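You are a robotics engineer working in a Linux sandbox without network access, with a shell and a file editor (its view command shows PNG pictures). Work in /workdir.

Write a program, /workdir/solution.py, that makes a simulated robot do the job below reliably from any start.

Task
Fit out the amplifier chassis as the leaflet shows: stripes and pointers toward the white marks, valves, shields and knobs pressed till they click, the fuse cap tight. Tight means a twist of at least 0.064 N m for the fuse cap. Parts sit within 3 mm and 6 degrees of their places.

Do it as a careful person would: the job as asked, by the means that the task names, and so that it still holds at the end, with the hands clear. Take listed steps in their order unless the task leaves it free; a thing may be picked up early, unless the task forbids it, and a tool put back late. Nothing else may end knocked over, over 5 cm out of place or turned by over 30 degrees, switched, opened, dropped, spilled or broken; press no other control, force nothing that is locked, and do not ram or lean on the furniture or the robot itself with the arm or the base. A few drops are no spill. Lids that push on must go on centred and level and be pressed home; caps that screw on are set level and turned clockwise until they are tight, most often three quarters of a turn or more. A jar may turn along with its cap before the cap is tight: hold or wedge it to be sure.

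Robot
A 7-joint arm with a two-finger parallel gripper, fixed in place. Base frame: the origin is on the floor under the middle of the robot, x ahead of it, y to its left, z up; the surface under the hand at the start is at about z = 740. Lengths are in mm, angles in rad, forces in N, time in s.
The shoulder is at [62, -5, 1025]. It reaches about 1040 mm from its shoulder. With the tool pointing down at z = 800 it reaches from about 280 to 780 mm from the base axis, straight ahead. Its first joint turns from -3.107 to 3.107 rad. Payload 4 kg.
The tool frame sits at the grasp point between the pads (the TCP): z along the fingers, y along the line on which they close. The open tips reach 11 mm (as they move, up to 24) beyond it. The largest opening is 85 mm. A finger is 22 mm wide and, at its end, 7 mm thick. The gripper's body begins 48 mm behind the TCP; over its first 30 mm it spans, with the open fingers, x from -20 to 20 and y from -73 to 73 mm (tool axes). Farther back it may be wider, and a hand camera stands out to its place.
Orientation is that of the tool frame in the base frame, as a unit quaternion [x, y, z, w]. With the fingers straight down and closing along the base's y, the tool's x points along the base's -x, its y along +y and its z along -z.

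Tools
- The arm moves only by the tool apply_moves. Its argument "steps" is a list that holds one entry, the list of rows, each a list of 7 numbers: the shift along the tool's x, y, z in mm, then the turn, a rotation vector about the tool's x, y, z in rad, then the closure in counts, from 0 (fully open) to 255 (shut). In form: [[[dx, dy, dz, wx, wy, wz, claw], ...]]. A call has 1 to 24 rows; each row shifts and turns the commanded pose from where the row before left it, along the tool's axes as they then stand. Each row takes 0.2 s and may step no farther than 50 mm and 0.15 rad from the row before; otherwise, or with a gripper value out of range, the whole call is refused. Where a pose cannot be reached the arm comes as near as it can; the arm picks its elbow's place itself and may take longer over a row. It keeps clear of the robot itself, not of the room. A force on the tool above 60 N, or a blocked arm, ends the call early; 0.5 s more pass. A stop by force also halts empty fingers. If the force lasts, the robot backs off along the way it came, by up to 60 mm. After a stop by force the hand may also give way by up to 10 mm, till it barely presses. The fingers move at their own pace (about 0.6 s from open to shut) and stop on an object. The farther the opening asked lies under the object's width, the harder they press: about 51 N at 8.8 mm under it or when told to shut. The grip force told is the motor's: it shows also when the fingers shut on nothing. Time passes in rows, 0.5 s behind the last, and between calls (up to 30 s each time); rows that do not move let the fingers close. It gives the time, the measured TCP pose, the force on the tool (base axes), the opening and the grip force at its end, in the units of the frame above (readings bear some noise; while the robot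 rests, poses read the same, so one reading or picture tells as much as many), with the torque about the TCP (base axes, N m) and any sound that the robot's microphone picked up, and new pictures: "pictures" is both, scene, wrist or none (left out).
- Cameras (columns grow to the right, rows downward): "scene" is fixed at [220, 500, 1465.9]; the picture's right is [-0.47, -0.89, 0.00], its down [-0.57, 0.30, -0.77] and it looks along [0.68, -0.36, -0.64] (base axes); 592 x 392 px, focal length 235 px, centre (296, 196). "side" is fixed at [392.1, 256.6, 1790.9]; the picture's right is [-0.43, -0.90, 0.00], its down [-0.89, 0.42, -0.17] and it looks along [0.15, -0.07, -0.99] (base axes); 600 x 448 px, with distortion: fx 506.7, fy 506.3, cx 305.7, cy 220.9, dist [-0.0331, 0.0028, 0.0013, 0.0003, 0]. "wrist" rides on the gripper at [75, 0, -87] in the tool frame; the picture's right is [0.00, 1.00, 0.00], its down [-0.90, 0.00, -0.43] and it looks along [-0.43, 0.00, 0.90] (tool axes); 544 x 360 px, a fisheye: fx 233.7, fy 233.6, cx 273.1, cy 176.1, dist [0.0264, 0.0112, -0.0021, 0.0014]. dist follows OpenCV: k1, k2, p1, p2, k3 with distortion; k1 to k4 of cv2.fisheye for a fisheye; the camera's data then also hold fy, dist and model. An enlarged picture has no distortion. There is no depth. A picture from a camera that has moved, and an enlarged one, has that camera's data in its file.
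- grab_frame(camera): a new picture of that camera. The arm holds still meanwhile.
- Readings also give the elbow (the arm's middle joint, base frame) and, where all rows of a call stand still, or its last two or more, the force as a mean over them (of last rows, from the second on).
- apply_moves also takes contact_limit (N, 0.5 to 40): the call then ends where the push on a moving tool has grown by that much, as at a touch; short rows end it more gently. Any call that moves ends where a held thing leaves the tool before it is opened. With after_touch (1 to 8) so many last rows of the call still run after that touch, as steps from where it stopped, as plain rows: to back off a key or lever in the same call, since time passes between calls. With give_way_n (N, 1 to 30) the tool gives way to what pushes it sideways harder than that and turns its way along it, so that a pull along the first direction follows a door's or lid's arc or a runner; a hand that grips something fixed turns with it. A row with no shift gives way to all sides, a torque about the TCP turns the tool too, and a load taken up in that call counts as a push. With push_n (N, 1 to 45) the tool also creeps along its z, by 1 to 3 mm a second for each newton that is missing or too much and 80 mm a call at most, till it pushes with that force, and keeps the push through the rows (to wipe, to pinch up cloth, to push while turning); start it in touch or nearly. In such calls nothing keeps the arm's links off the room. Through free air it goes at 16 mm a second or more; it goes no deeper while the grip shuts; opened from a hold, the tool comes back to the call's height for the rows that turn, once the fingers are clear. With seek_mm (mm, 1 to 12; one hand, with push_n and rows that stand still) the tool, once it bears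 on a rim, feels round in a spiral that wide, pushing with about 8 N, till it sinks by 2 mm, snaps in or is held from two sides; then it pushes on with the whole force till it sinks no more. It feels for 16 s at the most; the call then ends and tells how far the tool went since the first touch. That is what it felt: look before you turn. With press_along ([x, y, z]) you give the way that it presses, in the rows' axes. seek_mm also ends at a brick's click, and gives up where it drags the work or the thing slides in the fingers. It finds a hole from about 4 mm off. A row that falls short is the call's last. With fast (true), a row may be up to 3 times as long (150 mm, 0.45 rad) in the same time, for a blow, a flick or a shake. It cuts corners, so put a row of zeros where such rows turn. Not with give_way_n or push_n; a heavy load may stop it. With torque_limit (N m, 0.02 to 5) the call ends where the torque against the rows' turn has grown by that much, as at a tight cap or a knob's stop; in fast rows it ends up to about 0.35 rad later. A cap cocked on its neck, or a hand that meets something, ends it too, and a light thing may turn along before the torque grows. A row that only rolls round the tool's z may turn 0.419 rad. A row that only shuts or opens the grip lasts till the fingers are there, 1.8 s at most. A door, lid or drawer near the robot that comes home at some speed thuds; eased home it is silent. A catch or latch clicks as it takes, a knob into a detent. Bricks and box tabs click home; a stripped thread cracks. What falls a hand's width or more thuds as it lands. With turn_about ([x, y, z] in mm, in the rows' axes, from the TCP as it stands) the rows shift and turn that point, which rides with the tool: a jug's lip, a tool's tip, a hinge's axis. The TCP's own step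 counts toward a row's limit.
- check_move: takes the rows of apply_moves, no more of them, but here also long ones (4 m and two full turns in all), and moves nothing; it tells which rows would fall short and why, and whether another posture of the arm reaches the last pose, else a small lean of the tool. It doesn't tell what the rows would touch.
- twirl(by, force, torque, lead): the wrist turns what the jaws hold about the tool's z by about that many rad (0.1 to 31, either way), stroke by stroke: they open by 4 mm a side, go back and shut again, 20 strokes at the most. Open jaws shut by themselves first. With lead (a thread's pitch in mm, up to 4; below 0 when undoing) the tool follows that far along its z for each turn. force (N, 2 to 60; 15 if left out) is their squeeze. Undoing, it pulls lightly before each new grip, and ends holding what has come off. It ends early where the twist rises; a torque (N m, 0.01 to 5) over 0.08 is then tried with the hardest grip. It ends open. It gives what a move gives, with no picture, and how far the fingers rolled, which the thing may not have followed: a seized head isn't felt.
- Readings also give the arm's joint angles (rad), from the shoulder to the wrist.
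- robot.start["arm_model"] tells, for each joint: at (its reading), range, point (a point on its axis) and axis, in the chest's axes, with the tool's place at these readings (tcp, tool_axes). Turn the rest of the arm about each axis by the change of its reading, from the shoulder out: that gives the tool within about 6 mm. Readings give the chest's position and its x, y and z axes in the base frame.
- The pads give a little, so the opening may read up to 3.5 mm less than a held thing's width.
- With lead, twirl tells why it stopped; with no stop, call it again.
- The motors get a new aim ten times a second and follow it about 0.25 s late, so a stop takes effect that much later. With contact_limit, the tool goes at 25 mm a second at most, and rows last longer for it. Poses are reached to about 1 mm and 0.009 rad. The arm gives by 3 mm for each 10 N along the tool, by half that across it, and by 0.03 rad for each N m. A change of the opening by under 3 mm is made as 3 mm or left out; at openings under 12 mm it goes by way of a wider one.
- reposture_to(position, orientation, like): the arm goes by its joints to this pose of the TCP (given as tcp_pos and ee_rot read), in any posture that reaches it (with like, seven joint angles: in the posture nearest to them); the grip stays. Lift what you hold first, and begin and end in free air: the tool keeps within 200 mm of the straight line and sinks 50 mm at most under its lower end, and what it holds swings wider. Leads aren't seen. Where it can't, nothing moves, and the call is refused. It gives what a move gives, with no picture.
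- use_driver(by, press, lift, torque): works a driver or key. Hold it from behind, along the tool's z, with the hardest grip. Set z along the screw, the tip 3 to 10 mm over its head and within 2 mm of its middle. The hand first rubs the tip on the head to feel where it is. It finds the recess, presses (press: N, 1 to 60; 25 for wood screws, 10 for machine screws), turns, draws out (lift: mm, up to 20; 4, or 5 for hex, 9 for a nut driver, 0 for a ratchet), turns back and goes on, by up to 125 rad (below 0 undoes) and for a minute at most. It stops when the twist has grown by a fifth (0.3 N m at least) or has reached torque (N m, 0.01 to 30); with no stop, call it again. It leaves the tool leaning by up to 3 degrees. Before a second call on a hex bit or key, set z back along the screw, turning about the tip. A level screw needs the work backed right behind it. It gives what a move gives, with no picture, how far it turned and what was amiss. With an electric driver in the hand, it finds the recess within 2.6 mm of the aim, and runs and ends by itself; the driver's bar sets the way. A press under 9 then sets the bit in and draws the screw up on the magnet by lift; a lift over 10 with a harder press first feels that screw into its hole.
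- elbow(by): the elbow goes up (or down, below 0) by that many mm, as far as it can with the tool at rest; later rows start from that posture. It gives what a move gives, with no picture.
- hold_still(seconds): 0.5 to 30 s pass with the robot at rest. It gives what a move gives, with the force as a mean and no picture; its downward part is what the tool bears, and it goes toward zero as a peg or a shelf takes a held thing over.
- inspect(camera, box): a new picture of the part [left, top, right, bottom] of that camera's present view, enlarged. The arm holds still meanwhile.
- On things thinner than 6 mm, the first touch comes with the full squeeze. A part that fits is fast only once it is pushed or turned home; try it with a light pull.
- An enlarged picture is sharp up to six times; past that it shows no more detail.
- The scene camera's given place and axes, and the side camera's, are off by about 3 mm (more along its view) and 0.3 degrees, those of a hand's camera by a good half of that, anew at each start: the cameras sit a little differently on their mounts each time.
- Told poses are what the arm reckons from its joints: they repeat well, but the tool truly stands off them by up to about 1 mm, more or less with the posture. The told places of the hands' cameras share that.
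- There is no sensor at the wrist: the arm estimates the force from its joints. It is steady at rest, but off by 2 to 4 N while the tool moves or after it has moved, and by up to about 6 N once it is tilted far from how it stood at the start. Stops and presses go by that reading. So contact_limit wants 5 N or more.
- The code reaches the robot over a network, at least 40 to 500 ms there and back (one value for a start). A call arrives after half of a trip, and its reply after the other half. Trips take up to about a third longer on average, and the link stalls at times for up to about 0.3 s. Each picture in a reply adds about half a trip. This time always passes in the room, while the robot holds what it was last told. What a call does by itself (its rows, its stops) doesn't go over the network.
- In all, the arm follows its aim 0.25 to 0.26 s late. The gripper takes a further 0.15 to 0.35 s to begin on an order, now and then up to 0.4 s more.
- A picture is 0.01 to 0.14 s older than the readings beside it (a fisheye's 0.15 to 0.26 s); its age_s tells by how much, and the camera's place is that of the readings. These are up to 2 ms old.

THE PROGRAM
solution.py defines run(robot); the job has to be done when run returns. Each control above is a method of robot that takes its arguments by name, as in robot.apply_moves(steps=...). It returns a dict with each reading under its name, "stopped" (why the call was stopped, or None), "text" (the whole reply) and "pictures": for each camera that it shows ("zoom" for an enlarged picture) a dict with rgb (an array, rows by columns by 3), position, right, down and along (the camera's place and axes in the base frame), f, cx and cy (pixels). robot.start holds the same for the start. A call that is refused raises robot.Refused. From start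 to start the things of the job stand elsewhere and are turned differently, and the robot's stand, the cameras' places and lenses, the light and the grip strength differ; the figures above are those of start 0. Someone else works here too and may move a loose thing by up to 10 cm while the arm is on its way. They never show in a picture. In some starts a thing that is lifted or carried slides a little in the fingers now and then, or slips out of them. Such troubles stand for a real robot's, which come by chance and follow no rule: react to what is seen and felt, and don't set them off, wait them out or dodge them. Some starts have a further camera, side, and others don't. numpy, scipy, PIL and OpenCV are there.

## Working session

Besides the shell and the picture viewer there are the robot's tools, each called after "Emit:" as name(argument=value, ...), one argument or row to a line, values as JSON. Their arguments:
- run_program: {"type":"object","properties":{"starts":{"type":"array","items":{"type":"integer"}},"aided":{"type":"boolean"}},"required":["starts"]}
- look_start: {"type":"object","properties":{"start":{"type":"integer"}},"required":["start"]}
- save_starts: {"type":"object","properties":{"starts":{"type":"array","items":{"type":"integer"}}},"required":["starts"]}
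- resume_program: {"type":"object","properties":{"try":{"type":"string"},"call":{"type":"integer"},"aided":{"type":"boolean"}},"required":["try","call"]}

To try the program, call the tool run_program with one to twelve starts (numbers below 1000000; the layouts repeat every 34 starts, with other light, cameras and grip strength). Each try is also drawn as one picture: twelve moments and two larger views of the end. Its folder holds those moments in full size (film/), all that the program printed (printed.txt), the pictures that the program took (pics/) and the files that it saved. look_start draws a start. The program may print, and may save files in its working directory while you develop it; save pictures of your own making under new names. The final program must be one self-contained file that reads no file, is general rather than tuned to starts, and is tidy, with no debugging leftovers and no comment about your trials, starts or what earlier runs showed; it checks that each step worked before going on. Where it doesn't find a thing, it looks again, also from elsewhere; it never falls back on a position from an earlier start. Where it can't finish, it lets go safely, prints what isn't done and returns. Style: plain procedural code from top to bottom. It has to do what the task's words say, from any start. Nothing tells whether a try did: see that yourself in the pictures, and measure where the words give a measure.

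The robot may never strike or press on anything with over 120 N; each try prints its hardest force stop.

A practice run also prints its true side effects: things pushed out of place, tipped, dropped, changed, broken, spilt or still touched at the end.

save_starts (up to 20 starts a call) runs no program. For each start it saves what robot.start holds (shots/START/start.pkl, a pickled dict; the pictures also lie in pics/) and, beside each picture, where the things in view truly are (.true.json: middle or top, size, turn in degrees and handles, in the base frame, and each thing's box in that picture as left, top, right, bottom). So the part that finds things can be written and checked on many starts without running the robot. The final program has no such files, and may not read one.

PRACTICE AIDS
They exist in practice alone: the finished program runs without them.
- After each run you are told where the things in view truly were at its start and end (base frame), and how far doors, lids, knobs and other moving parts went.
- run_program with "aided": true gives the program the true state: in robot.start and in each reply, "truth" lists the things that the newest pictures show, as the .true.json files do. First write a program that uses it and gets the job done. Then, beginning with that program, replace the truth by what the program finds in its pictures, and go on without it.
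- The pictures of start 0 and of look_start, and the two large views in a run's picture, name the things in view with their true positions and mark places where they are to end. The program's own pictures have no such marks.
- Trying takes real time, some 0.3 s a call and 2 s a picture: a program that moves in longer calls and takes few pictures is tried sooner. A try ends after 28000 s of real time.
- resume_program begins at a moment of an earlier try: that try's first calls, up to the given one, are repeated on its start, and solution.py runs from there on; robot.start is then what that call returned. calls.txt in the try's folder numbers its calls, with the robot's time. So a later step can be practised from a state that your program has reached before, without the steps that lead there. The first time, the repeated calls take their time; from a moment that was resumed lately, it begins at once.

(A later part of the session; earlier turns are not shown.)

```bash
cd /workdir; ls; wc -l src/*.py dev.py; free -m; nproc
```

```text
__pycache__
body.py
calib1.py
calib2.py
col.py
dev.py
ds.py
e2.py
e3.py
e_lib.py
ed.py
exp1.py
gather.py
lg.sh
lib0.py
mk.sh
off.py
pics
rect.py
runs
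shape.py
shape2.py
sheet.py
shots
solution.py
src
src_bak_017
start0
summ.py
t1.py
t10.py
t11.py
t12.py
t13.py
t14.py
t2.py
t3.py
t4.py
t5.py
t6.py
t7.py
t8.py
t9.py
tmp
x1.py
    79 src/a_head.py
   114 src/b_shapes.py
   173 src/b_views.py
   125 src/c_arm.py
   193 src/d_moves.py
    71 src/e_camera.py
   226 src/f_fit.py
   414 src/g_find.py
   224 src/h_plan.py
   354 src/i_work.py
    58 dev.py
  2031 total
               total        used        free      shared  buff/cache   available
Mem:            3984         324        3721          13         124        3659
Swap:              0           0           0
2
```

```bash
cd /workdir; cat src/a_head.py src/b_shapes.py src/b_views.py src/c_arm.py
```

```text
"""Fits out the amplifier chassis: big valves, small valves, shields, fuse, fuse cap, knobs.

Lengths are in mm, angles in rad, forces in N. A pose is a 4x4 matrix. A part's frame has its
origin under its foot, z along its axis, and its stripe or pointer toward -y.
"""
import cv2
import numpy as np
from scipy import ndimage, optimize
from scipy.spatial.transform import Rotation

X, Y, Z = np.eye(3)
DEG = np.pi / 180
state = {}


class Trouble(Exception):
    """A step didn't go as planned."""


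# ---------------------------------------------------------------- poses

def unit(v):
    v = np.asarray(v, float)
    return v / np.maximum(np.linalg.norm(v, axis=-1, keepdims=True), 1e-9)


def turn(vector):
    return Rotation.from_rotvec(np.array(vector, float)).as_matrix()


def spin(angle, axis=Z):
    return turn(np.multiply.outer(angle, axis))


def pose(position=(0, 0, 0), axes=np.eye(3)):
    position, axes = np.asarray(position, float), np.asarray(axes, float)
    T = np.zeros(np.broadcast_shapes(position.shape[:-1], axes.shape[:-2]) + (4, 4))
    T[..., :3, :3], T[..., :3, 3], T[..., 3, 3] = axes, position, 1
    return T


def inverse(T):
    R = np.swapaxes(T[..., :3, :3], -1, -2)
    return pose(-(R @ T[..., :3, 3:])[..., 0], R)


def carry(T, points):
    """The points of a frame in the frame above it."""
    points = np.asarray(points, float)
    if points.ndim == 1:
        return T[..., :3, :3] @ points + T[..., :3, 3]
    return points @ np.swapaxes(T[..., :3, :3], -1, -2) + T[..., None, :3, 3]


def shifted(T, shift):
    return pose(T[..., :3, 3] + shift, T[..., :3, :3])


def axes_from(y, z):
    z = unit(z)
    x = unit(np.cross(y, z))
    return np.stack(np.broadcast_arrays(x, np.cross(z, x), z), -1)


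def angle_between(a, b):
    return np.arccos(np.clip(np.sum(unit(a) * unit(b), -1), -1, 1))


def heading(angle):
    angle = np.asarray(angle, float)
    return np.stack([np.cos(angle), np.sin(angle), 0 * angle], -1)


def wrap(angle):
    return (angle + np.pi) % (2 * np.pi) - np.pi


def grid(*ranges):
    return np.stack(np.meshgrid(*ranges, indexing='ij'), -1).reshape(-1, len(ranges)).astype(float)


# ---------------------------------------------------------------- what the things look like

def block(x0, x1, y0, y1, z0, z1):
    low, high = np.array([x0, y0, z0], float), np.array([x1, y1, z1], float)
    return pose((low + high) / 2), (high - low) / 2, False


def drum(radius, z0, z1, x=0, y=0):
    return pose([x, y, (z0 + z1) / 2]), np.array([radius, radius, (z1 - z0) / 2]), True


TABLE, DECK = 740.0, 47.0
BIG_SOCKETS = [(-63, 42), (-2, 42), (61, 42)]
SMALL_SOCKETS = [(-136, -35), (-80, -35), (-24, -35)]
SHAFTS = [(36, -35), (90, -35)]
HOLDER = (143, -35)
BIG_HOLES = [(33, 68), (33, 0), (-33, 68)]
SMALL_HOLES = [(-33, 0), (33, -68), (-33, -68)]
FUSE_BLOCK = (-33, -80)
VALVES = ('rectifier', 'power', 'preamp')
SHEET = pose(axes=spin(60.5 * DEG, X))

SOLIDS = {
    'rectifier': [drum(10.5, 0, 10), drum(16, 10, 33), drum(17, 33, 50), drum(19.5, 50, 80), drum(14, 80, 103)],
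    'power': [drum(10.5, 0, 10), drum(16, 10, 32), drum(14.5, 32, 88)],
    'preamp': [drum(6.5, 0, 7), drum(10.5, 7, 53), drum(6, 53, 61)],
    'shield': [drum(13.5, 0, 65)],
    'fuse': [drum(3.15, 0, 32)],
    'cap': [drum(9.5, 0, 18)],
    'knob': [drum(10.5, 0, 3.1), drum(7.8, 3, 12.5), block(-4.7, 4.7, -3.8, 11.9, 12.5, 20), block(-2.2, 2.2, -11, -3, 3, 20)]
            + [(pose([1.8 * side, -10.6, 11.5], spin(-17.5 * side * DEG)), np.array([0.7, 7, 8.4]), False) for side in (1, -1)],
    'chassis': [block(-170, 170, -85, 85, -DECK, 0), block(-167, -107, 10, 74, 0, 52), block(107, 167, 10, 74, 0, 52)]
               + [drum(17, 0, 12, *at) for at in BIG_SOCKETS] + [drum(11.8, 0, 8, *at) for at in SMALL_SOCKETS]
               + [drum(3, 0, 14, *at) for at in SHAFTS] + [drum(9, 0, 14, *HOLDER), drum(6, 14, 20, *HOLDER)],
    'rack': [block(-67.5, 67.5, -105, 105, 0, 8), block(-60, 60, -95, 95, 0, 20)],
    'board': [block(-67.5, 67.5, -115, 115, 0, 8), block(-45.5, -20.5, -92.5, -67.5, 8, 18)],
    'leaflet': [(SHEET @ pose([0, 156, -6]), np.array([214, 158, 10]), False), block(-214, 214, 75, 200, 0, 130),
                block(-214, 214, 140, 200, 0, 250), block(-800, 800, 185, 290, 0, 230)],
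}


def solids_of(thing):
    shapes = thing.get('solids') or SOLIDS[thing['kind']]
    return [(thing['pose'] @ T, half, is_round) for T, half, is_round in shapes]


def scene_solids(*left_out):
    """The table and everything known to be on it."""
    solids = [block(-2000, 2000, -2000, 2000, 0, state['table'])]
    for thing in state['things']:
        if thing['pose'] is not None and not any(thing is other for other in left_out + (state['held'],)):
            solids += solids_of(thing)
    return solids


def distance(points, solid):
    """Signed distance of points from a box or a cylinder."""
    T, half, is_round = solid
    x, y, z = np.moveaxis(abs((points - T[:3, 3]) @ T[:3, :3]), -1, 0)
    if is_round:
        x, z = np.hypot(x, y) - half[0], z - half[2]
        return np.hypot(np.maximum(x, 0), np.maximum(z, 0)) + np.minimum(np.maximum(x, z), 0)
    x, y, z = x - half[0], y - half[1], z - half[2]
    outside = np.sqrt(np.maximum(x, 0) ** 2 + np.maximum(y, 0) ** 2 + np.maximum(z, 0) ** 2)
    return outside + np.minimum(np.maximum(np.maximum(x, y), z), 0)


def first_hit(origins, rays, solids, shrink=0.0):
    """How far the rays go till they enter a solid."""
    nearest = np.full(rays.shape[:-1], np.inf)
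    for T, half, is_round in solids:
        o, d, half = (origins - T[:3, 3]) @ T[:3, :3], rays @ T[:3, :3] + 1e-9, half - shrink
        enter, leave = (-np.sign(d) * half - o) / d, (np.sign(d) * half - o) / d
        if is_round:
            a, b = d[..., 0] ** 2 + d[..., 1] ** 2, o[..., 0] * d[..., 0] + o[..., 1] * d[..., 1]
            root = np.sqrt(np.maximum(b * b - a * (o[..., 0] ** 2 + o[..., 1] ** 2 - half[0] ** 2), 0))
            enter[..., 0] = enter[..., 1] = (-b - root) / a
            leave[..., 0] = leave[..., 1] = (-b + root) / a
        enter, leave = np.maximum(enter.max(-1), 0), leave.min(-1)
        nearest = np.where(leave > enter, np.minimum(nearest, enter), nearest)
    return nearest


def clearance(frames, centres, radii, solids, enough=30.0, worst=-3.0):
    """For each frame, the least gap between spheres that ride on it and the solids."""
    gaps = np.full(len(frames), enough)
    if not len(frames):
        return gaps
    cells = np.unique(np.round(centres / 45), axis=0, return_inverse=True)[1].ravel()
    for cell in range(cells.max() + 1):
        own, size = centres[cells == cell], radii[cells == cell]
        middle = own.mean(0)
        extent = (np.linalg.norm(own - middle, axis=1) + size).max()
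        middles = carry(frames, middle)
        for solid in solids:
            near = np.flatnonzero((distance(middles, solid) - extent < gaps) & (gaps > worst))
            if len(near):
                gaps[near] = np.minimum(gaps[near], (distance(carry(frames[near], own), solid) - size).min(1))
    return gaps


def skin(kind):
    """Points on the surface of a part."""
    points = []
    for T, half, is_round in SOLIDS[kind]:
        levels = np.linspace(-1, 1, int(half[2] / 4) + 2)
        if is_round:
            ring = grid(np.arange(16) * np.pi / 8, levels)
            points.append(carry(T, (heading(ring[:, 0]) + ring[:, 1:] * Z) * half))
        else:
            points.append(carry(T, grid((-1, 1), (-1, 1), levels) * half))
    return np.vstack(points)


# ---------------------------------------------------------------- the things' edges and colours

def line(a, b, gap=1.0):
    """Samples of a straight edge: place, direction, surface normal (zero at a crease or mark) and length."""
    a, b = np.array(a, float), np.array(b, float)
    length = np.linalg.norm(b - a)
    n = int(np.ceil(length / gap))
    return np.c_[a + (np.arange(n)[:, None] + 0.5) / n * (b - a), np.tile([*unit(b - a), 0, 0, 0, length / n], (n, 1))]


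def loop(corners, z, gap=1.0):
    return np.vstack([line((*a, z), (*b, z), gap) for a, b in zip(corners, corners[1:] + corners[:1])])


def oblong(x, y, z, gap=4.0, at=(0, 0)):
    return loop([(at[0] + i * x, at[1] + j * y) for i, j in ((-1, -1), (1, -1), (1, 1), (-1, 1))], z, gap)


def ring(radius, z, x=0, y=0):
    n = int(np.clip(radius * 6, 20, 60))
    out = heading(np.arange(n) * 2 * np.pi / n)
    return np.c_[radius * out + (x, y, z), np.cross(Z, out), 0 * out, np.full(n, 2 * np.pi * radius / n)]


def lathe(*profile, x=0, y=0):
    """Samples of a turned surface; those on its silhouette count as edges."""
    samples = []
    for (r0, z0), (r1, z1) in zip(profile, profile[1:]):
        for out in heading(np.arange(72) * 5 * DEG):
            side = line(r0 * out + (x, y, z0), r1 * out + (x, y, z1), 2.0)
            side[:, 6:9] = np.cross(np.cross(Z, out), side[0, 3:6])
            samples.append(side)
    slopes = [np.arctan2(r0 - r1, z1 - z0) for (r0, z0), (r1, z1) in zip(profile, profile[1:])]
    for (r, z), before, after in zip(profile[1:], slopes, slopes[1:]):
        for slope in np.arange(before + 2.5 * DEG, after, 5 * DEG):
            crease = ring(r, z, x, y)
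            crease[:, 6:9] = np.cos(slope) * np.cross(crease[:, 3:6], Z) + np.sin(slope) * Z
            samples.append(crease)
    return np.vstack(samples)


def on_sheet(samples):
    """Samples laid out on the leaflet's page, as the page leans."""
    samples = np.vstack(samples)
    samples[:, :3], samples[:, 3:6] = carry(SHEET, samples[:, :3]), carry(SHEET, samples[:, 3:6])
    return samples


def pins(radius, z):
    return np.vstack([line(radius * out, radius * out + z * Z) for out in heading(np.arange(7) * 2 * np.pi / 7)])


def triangle(x, apex, base):
    return loop([(x, apex), (x - 5.15, base), (x + 5.15, base)], 0)


def patch(tint, xs, ys, z):
    """Samples of a flat coloured area: place, normal and tint."""
    return np.array([[x, y, z, 0, 0, 1, list(TINTS).index(tint)] for x, y in grid(xs, ys)])


def band(tint, radii, levels, facing=None, x=0, y=0):
    """Samples of a coloured wall, or of a disc that faces up (1) or down (-1)."""
    return np.array([[*(r * heading(a) + (x, y, z)), *(facing * Z if facing else heading(a)), list(TINTS).index(tint)]
                     for r, z, a in grid(radii, levels, np.arange(12) * 30 * DEG)])


# redness, blueness and brightness against the table (as logarithms), and how far each may stray
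TINTS = {
    'black': ((0.06, -0.03, -1.35), (0.12, 0.15, 0.5)),
    'brown': ((0.45, -0.43, -0.85), (0.12, 0.13, 0.5)),
    'glass': ((0.0, 0.01, -0.45), (0.06, 0.07, 0.35)),
    'steel': ((0.04, -0.01, 0.0), (0.08, 0.08, 0.6)),
    'red': ((1.2, -0.18, -0.75), (0.25, 0.17, 0.5)),
    'bore': ((1.6, 0.0, -2.0), (0.3, 0.25, 0.45)),
    'cream': ((0.1, -0.2, 0.15), (0.05, 0.065, 0.6)),
    'ceramic': ((0.03, -0.04, 0.4), (0.06, 0.07, 0.4)),
    'green': ((-0.23, -0.04, -0.5), (0.07, 0.06, 0.55)),
    'wood': ((0.18, -0.24, 0.0), (0.045, 0.05, 0.45)),
    'felt': ((0.55, -0.05, -0.6), (0.08, 0.07, 0.5)),
    'teal': ((-0.6, 0.1, -0.5), (0.2, 0.1, 0.6)),
    'dark print': ((-0.14, -0.06, -1.1), (0.1, 0.08, 0.45)),
    'table': ((0, 0, -0.1), (0.04, 0.04, 0.3)),
    'paper': ((0.03, 0.0, 0.1), (0.06, 0.06, 0.4)),
}
BLADE = [(4.7, 11.9), (-4.7, 11.9), (-4.7, -3.8), (0, -18.6), (4.7, -3.8)]

EDGES = {
    'rectifier': [pins(8.5, 10), lathe((15.7, 10.5), (15.7, 32)), ring(15.7, 10.5), ring(15.7, 32.5),
                  lathe((14.4, 36), (19.2, 62), (19.2, 71.5), (13.3, 86), (11.5, 98), (6, 102))],
    'power': [pins(8.5, 10), lathe((15.7, 11), (15.7, 32)), ring(15.7, 10.8), ring(15.7, 32.4),
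              lathe((14.3, 32), (14.3, 77), (11, 85.5), (0, 88))],
    'preamp': [pins(5.9, 15), lathe((10.4, 8), (10.4, 49.5), (6.2, 57.3), (2.3, 60.8)), lathe((6.1, 18), (6.1, 42)),
               ring(9.1, 16.7), ring(9.1, 43.6)],
    'shield': [lathe((13.7, 0), (13.7, 64)), ring(13.4, 0), ring(12.3, 0), ring(12.9, 64.6), ring(5.75, 65.1)],
    'fuse': [lathe((3.15, 0), (3.15, 32)), line((0, 0, 6), (0, 0, 26))] + [ring(3.15, z) for z in (0, 6, 26, 32)],
    'cap': [lathe((9.15, 0), (9.15, 17)), ring(8.9, 0), ring(6.5, 0), ring(9.1, 17.4)],
    'knob': [lathe((10.5, 0), (10.5, 3)), lathe((7.8, 5), (7.8, 12)), ring(10.5, 0.1), ring(10.5, 3.1), ring(7.8, 5),
             ring(3.1, 0.1), loop(BLADE, 19.9), loop(BLADE, 12.5), line((0, -18.6, 3), (0, -18.6, 20)),
             line((0, -2, 20.3), (0, -17, 20.3)), line((0, -2, 20.3), (0, -17, 20.3))]
            + [line((3.4 * side, -7.2, 3.1), (0, -18.6, 3.1)) for side in (1, -1)]
            + [line((4.7 * side, 11.9, 12.5), (4.7 * side, 11.9, 20)) for side in (1, -1)],
    'chassis': [ring(r, 10.4, *at) for at in BIG_SOCKETS for r in (17, 10.05)]
               + [ring(r, 6.5, *at) for at in SMALL_SOCKETS for r in (11.76, 6.65)]
               + [triangle(x, 22.16, 11.9) for x, _ in BIG_SOCKETS] + [triangle(x, -56.76, -67) for x, _ in SHAFTS]
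               + [oblong(169.4, 84.5, -1.9) * ([1] * 9 + [0.3])],
    'rack': [oblong(60.1, 95.2, 19.5), oblong(67, 104.8, 6), oblong(63.4, 100.9, 7.5)]
            + [ring(13.2, 19.5, *at) for at in BIG_HOLES] + [ring(6.9, 19.5, *at) for at in SMALL_HOLES],
    'board': [oblong(67, 114.5, 6), oblong(63.4, 110.9, 7.5), oblong(12.3, 12.3, 17.5, 1.5, FUSE_BLOCK)],
    'leaflet': [on_sheet([oblong(211, 152, 0, 6, (0, 156)), oblong(60, 30, 0, 6, (134.4, 49.3)), oblong(200, 44, 0, 6, (0, 143.5)),
                          oblong(68, 131, 0, 6, (0, 145))])],
}
COLOURS = {
    'rectifier': [band('brown', [16.5], (13, 19, 25, 31)), band('steel', [5], [103], 1)],
    'power': [band('black', [16], (13, 18, 24, 29)), band('glass', [14.5], [55]), band('steel', [7], [88], 1)],
    'preamp': [band('glass', [10.5], (12, 22, 32, 42)), band('glass', [4], [61], 1)],
    'shield': [band('steel', [13.5], (6, 24, 41, 59)), band('black', (2, 4), [65], 1), band('steel', [10], [65], 1)],
    'fuse': [band('steel', [3.15], (3, 16, 29)), band('steel', [1.5], [32], 1)],
    'cap': [band('red', [9.5], (3, 8, 14)), band('red', (3, 7), [18], 1), band('bore', (2, 4.5), [0], -1)],
    'knob': [band('cream', [7], (6, 10)), band('cream', [9.5], [2]), band('cream', [6.5], [0], -1), band('cream', [8.2], [3.5], 1),
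             patch('cream', (-2.5, 2.5), (-4, 0, 4, 9), 20), patch('black', [0], (-4, -8, -12, -15), 20)],
    'chassis': [patch('green', (-155, -108, -52, 5, 63, 120), (-72, -15), 0), patch('green', (-90, -32, 30, 90), [72], 0),
                patch('black', (-137, 137), (25, 42, 60), 52)]
               + [band('ceramic', [13.5], [12], 1, *at)[::3] for at in BIG_SOCKETS]
               + [band('ceramic', [9.2], [8], 1, *at)[::3] for at in SMALL_SOCKETS],
    'rack': [patch('wood', (-54, 0, 54), (-88, -34, 34, 88), 20)],
    'board': [patch('felt', (-55, 0, 55), (-104, -50, 0, 50, 104), 8), patch('wood', (-41, -25), (-88, -72), 18)],
    'leaflet': [on_sheet([patch('paper', (-120, 0, 110), (92, 182, 262), 0), patch('paper', (100, 150, 190), [292], 0),
                          patch('dark print', (95, 135, 175), (28, 53), 0), patch('dark print', (-160, -120), [218], 0),
                          patch('dark print', (-30, 25), [45], 0)])],
}
AROUND = unit(np.c_[heading(np.arange(600) * 2.39996)[:, :2] * np.sqrt(1 - np.linspace(-1, 1, 600) ** 2)[:, None],
                    np.linspace(-1, 1, 600)])


def middle_of(kind):
    return carry(SHEET, [0, 150, 0]) if kind == 'leaflet' else np.array([0, 0, LENGTH.get(kind, 0) / 2])


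def aspects(kind):
    """For each way of looking at a thing: evenly spread samples of the edges and of the colours that show."""
    if kind not in state['aspects']:
        edges, colours, tables = np.vstack(EDGES[kind]), np.vstack(COLOURS[kind]), ([], [])
        far, count = (250, 96) if kind in LENGTH else (450, 400)
        for way in AROUND:
            rays = unit(middle_of(kind) + far * way - edges[:, :3])
            weight = edges[:, 9] * np.linalg.norm(np.cross(edges[:, 3:6], rays), axis=1)
            weight *= abs(np.sum(edges[:, 6:9] * rays, 1)) <= 2.5 * DEG * abs(np.sum(np.cross(edges[:, 6:9], edges[:, 3:6]) * rays, 1))
            shown = np.flatnonzero(weight)
            weight[shown] *= np.isinf(first_hit(edges[shown, :3], rays[shown], OPAQUE[kind], 0.4))
            tables[0].append(edges[spread(weight, count), :6])
            rays = np.tile(way, (len(colours), 1))
            weight = np.maximum(colours[:, 3:6] @ way - 0.2, 0) * np.isinf(first_hit(colours[:, :3], rays, OPAQUE[kind], 0.4))
            tables[1].append(colours[spread(weight, count // 4)][:, [0, 1, 2, 6]])
        state['aspects'][kind] = [np.array(table, np.float32) for table in tables]
    return state['aspects'][kind]


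def spread(weight, count):
    total = np.cumsum(weight + 1e-9)
    return np.searchsorted(total, (np.arange(count) + 0.5) / count * total[-1])


LENGTH = dict(rectifier=103, power=88, preamp=61, shield=65, fuse=32, cap=18, knob=20)
OPAQUE = dict(SOLIDS,
              rectifier=[drum(8.5, 0, 10), drum(15.7, 10.5, 32.5), drum(14, 34, 80), drum(10, 80, 98)],
              power=[drum(8.5, 0, 10), drum(15.7, 11, 32.4), drum(14.3, 32, 77), drum(10, 77, 85)],
              preamp=[drum(5.9, 0, 42), drum(9, 16.7, 17.8), drum(9, 42.5, 43.6), drum(6, 44, 57)],
              fuse=[drum(3.15, 0, 6), drum(3.15, 26, 32)], cap=[drum(9.1, 0, 17.4)], shield=[drum(13.3, 0, 64.6)],
              chassis=[block(-168, 168, -83, 83, -DECK, -2)] + SOLIDS['chassis'][1:3],
              rack=[block(-66, 66, -104, 104, 0, 6), block(-60, 60, -95, 95, 0, 19.5)], board=SOLIDS['board'][1:], leaflet=[])


# ---------------------------------------------------------------- the arm's and the hand's shape

UPPER_ARM, FOREARM, HAND = 420.8, 314.4, 309.5
JOINT_LIMIT = np.array([3.05, 2.2, 3.05, 2.53, 3.05, 2.04, 3.05])
JOINT_AXES = (Z, Y, -Z, Y, -Z, Y, -Z)
JOINT_STIFFNESS = np.array([2e6] * 4 + [5e5] * 3)
TOOL_AXES = np.diag([-1.0, -1.0, 1.0])


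def arm_shape(joints):
    """Tool pose, elbow and wrist for joint angles."""
    joints = np.atleast_2d(joints)
    R, frames = np.eye(3), []
    for i, axis in enumerate(JOINT_AXES):
        R = R @ spin(joints[:, i], axis)
        frames.append(R)
    elbow = state['shoulder'] + UPPER_ARM * frames[2][:, :, 2]
    wrist = elbow + FOREARM * frames[4][:, :, 2]
    return pose(wrist + HAND * R[:, :, 2], R @ TOOL_AXES), elbow, wrist


def arm_joints(tools, swivel, flip):
    """Joint angles for tool poses, and how far (rad) they stay from limits and from a stretched arm."""
    w = tools[:, :3, 3] - HAND * tools[:, :3, 2] - state['shoulder']
    bend = (np.sum(w * w, 1) - UPPER_ARM ** 2 - FOREARM ** 2) / (2 * UPPER_ARM * FOREARM)
    q4 = np.arccos(np.clip(bend, -1, 1))
    q3 = swivel + 0 * q4
    ahead, aside = FOREARM * np.sin(q4) * np.cos(q3), -FOREARM * np.sin(q4) * np.sin(q3)
    spare = w[:, 0] ** 2 + w[:, 1] ** 2 - aside ** 2
    out = np.sqrt(np.maximum(spare, 1))
    q2 = np.arctan2(out, w[:, 2]) - np.arctan2(ahead, UPPER_ARM + FOREARM * np.cos(q4))
    q1 = wrap(np.arctan2(w[:, 1], w[:, 0]) - np.arctan2(aside, out))
    R = spin(q1) @ spin(q2, Y) @ spin(-q3) @ spin(q4, Y)
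    M = np.swapaxes(R, 1, 2) @ tools[:, :3, :3] @ TOOL_AXES
    q6 = flip * np.arccos(np.clip(M[:, 2, 2], -1, 1))
    q5 = -np.arctan2(flip * M[:, 1, 2], flip * M[:, 0, 2])
    q7 = -np.arctan2(flip * M[:, 2, 1], -flip * M[:, 2, 0])
    joints = np.stack([q1, q2, q3, q4, q5, q6, q7], 1)
    slack = np.minimum((JOINT_LIMIT - abs(joints)).min(1), q4 - 0.2)
    return joints, np.minimum(np.minimum(slack, abs(q6) - 0.1), (out - 120) / 300)


def give_of(joints, force):
    """How far the tool gives way, as a shift and a turn, under a force on it."""
    tools = arm_shape(joints + 1e-4 * np.eye(8, 7, -1))[0]
    axes = tools[0, :3, :3]
    slopes = np.c_[(tools - tools[0])[1:, :3, 3], Rotation.from_matrix(tools[1:, :3, :3] @ axes.T).as_rotvec()] / 1e-4
    return (slopes[:, :3] @ force / JOINT_STIFFNESS) @ slopes + np.r_[axes @ (force @ axes * (0.15, 0.15, 0.3)), 0, 0, 0]


def tip_reach(width):
    """How far the finger tips reach beyond the TCP."""
    return np.sqrt(57.5 ** 2 - (width / 2 - 5.7) ** 2) - 33


def hand_spheres(width):
    """Centres and radii of spheres that cover the hand, and which of them are the finger ends."""
    half, tip = width / 2, tip_reach(width)
    across = np.linspace(-10.5, 10.5, 5)
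    ends = [(x, half + y, tip - z, 0.5) for x in across for y, z in ((0.5, 0.5), (6.5, 0.5), (0.5, 8), (0.5, 17))]
    ends += [(x, half + 10, tip - z, 3.5) for x in (-7, 0, 7) for z in (10.5, 18, 26, 33)]
    ends += [(x, half + 3.5, tip - z, 3.5) for x in (-7.5, 7.5) for z in (4, 11, 18, 25, 33)]
    spring, pivot = np.array([13.2, -77.5]), np.array([half + 7.5, tip - 44.5])
    knuckle, swing = pivot + (18, -6.5), 0.8 * (1 - width / 85)
    driver = np.array([30.6 + 32 * np.cos(swing - 0.19), -83.5 + 32 * np.sin(swing - 0.19)])
    links = [(x, *(pivot + t * (spring - pivot)), 6) for x in (-13.5, 0, 13.5) for t in (0, 0.17, 0.34, 0.55)]
    links += [(x, *(pivot + knuckle) / 2, 6) for x in (-7.5, 7.5)]
    links += [(x, *(knuckle + t * (driver - knuckle)), 7.5) for x in (-7, 7) for t in np.linspace(0, 1, 6)]
    links += [(x, 11, -58, 10) for x in (-9, 9)] + [(0, 23, -68, 19), (0, 38, -80, 15), (52, 24, -151, 25)]
    links += [(x, 10, z, 9) for x, z in ((74, -96), (90, -103), (80, -111))]
    body = [(0, 0, z, 41) for z in (-110, -135, -165, -200, -235)]
    body += [(0, 0, -85, 27), (52, 0, -115, 13), (52, 0, -151, 25), (0, 0, -270, 50), (0, 0, -310, 58)]
    side = np.array(ends + links)
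    spheres = np.vstack([side, side * (1, -1, 1, 1), body])
    is_end = np.r_[np.tile(np.arange(len(side)) < len(ends), 2), np.zeros(len(body), bool)]
    return spheres[:, :3], spheres[:, 3], is_end


def finger_solids(width):
    half, tip = width / 2, tip_reach(width)
    return [block(-x, x, *sorted(side * (half + np.array(ys))), tip - far, tip - near) for side in (1, -1)
            for x, ys, near, far in ((11.5, (-0.3, 8), -0.5, 38), (11.5, (5, 15), 6, 45), (20, (-2, 32), 37, 70))
            ] + [block(-21, 21, -62, 62, -100, -50)]


def load_spheres(width):
    """The hand together with the part in it."""
    centres, radii, _ = hand_spheres(width)
    if state['held'] is not None:
        points = carry(state['grip'], skin(state['held']['kind']))
        centres, radii = np.vstack([centres, points]), np.r_[radii, np.zeros(len(points))]
    return centres, radii


def arm_clearance(joints, solids):
    """The least gap between the arm's links and the solids, and between the hand and the arm's own column."""
    tools, elbow, wrist = arm_shape(joints)
    t = np.linspace(0, 1, 7)[:, None, None]
    links = np.concatenate([elbow + t * (wrist - elbow), elbow + 0.6 * t * (state['shoulder'] - elbow)])
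    gaps = np.min([distance(links, solid).min(0) for solid in solids], 0) - 58
    column = drum(60, 0, state['shoulder'][2] + 70, *state['shoulder'][:2])
    return np.minimum(gaps, distance(wrist + t * (tools[:, :3, 3] - wrist), column).min(0) - 110)


def best_joints(tools, solids, rise=0.0, near=None):
    """For each tool pose the best posture that also reaches it raised by rise, and that posture's merit.

    The merit is 0 at best and -inf where there is no such posture.
    """
    best, merit = np.zeros((len(tools), 7)), np.full(len(tools), -np.inf)
    for swivel, flip in grid((0, 0.45, -0.45, 0.9, -0.9), (1, -1)):
        joints, slack = arm_joints(tools, swivel, flip)
        if rise:
            raised, spare = arm_joints(shifted(tools, rise * Z), swivel, flip)
            slack = np.where(abs(raised - joints).max(1) < 0.9, np.minimum(slack, spare), -1)
        score = -0.6 * abs(swivel) - 4 * np.maximum(0.3 - slack, 0)
        if near is not None:
            score = score - 0.15 * abs(joints - near).sum(1)
        better = np.flatnonzero((slack > 0.06) & (score > merit))
        if len(better):
            better = better[arm_clearance(joints[better], solids) > 12]
            best[better], merit[better] = joints[better], score[better]
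    return best, merit
```

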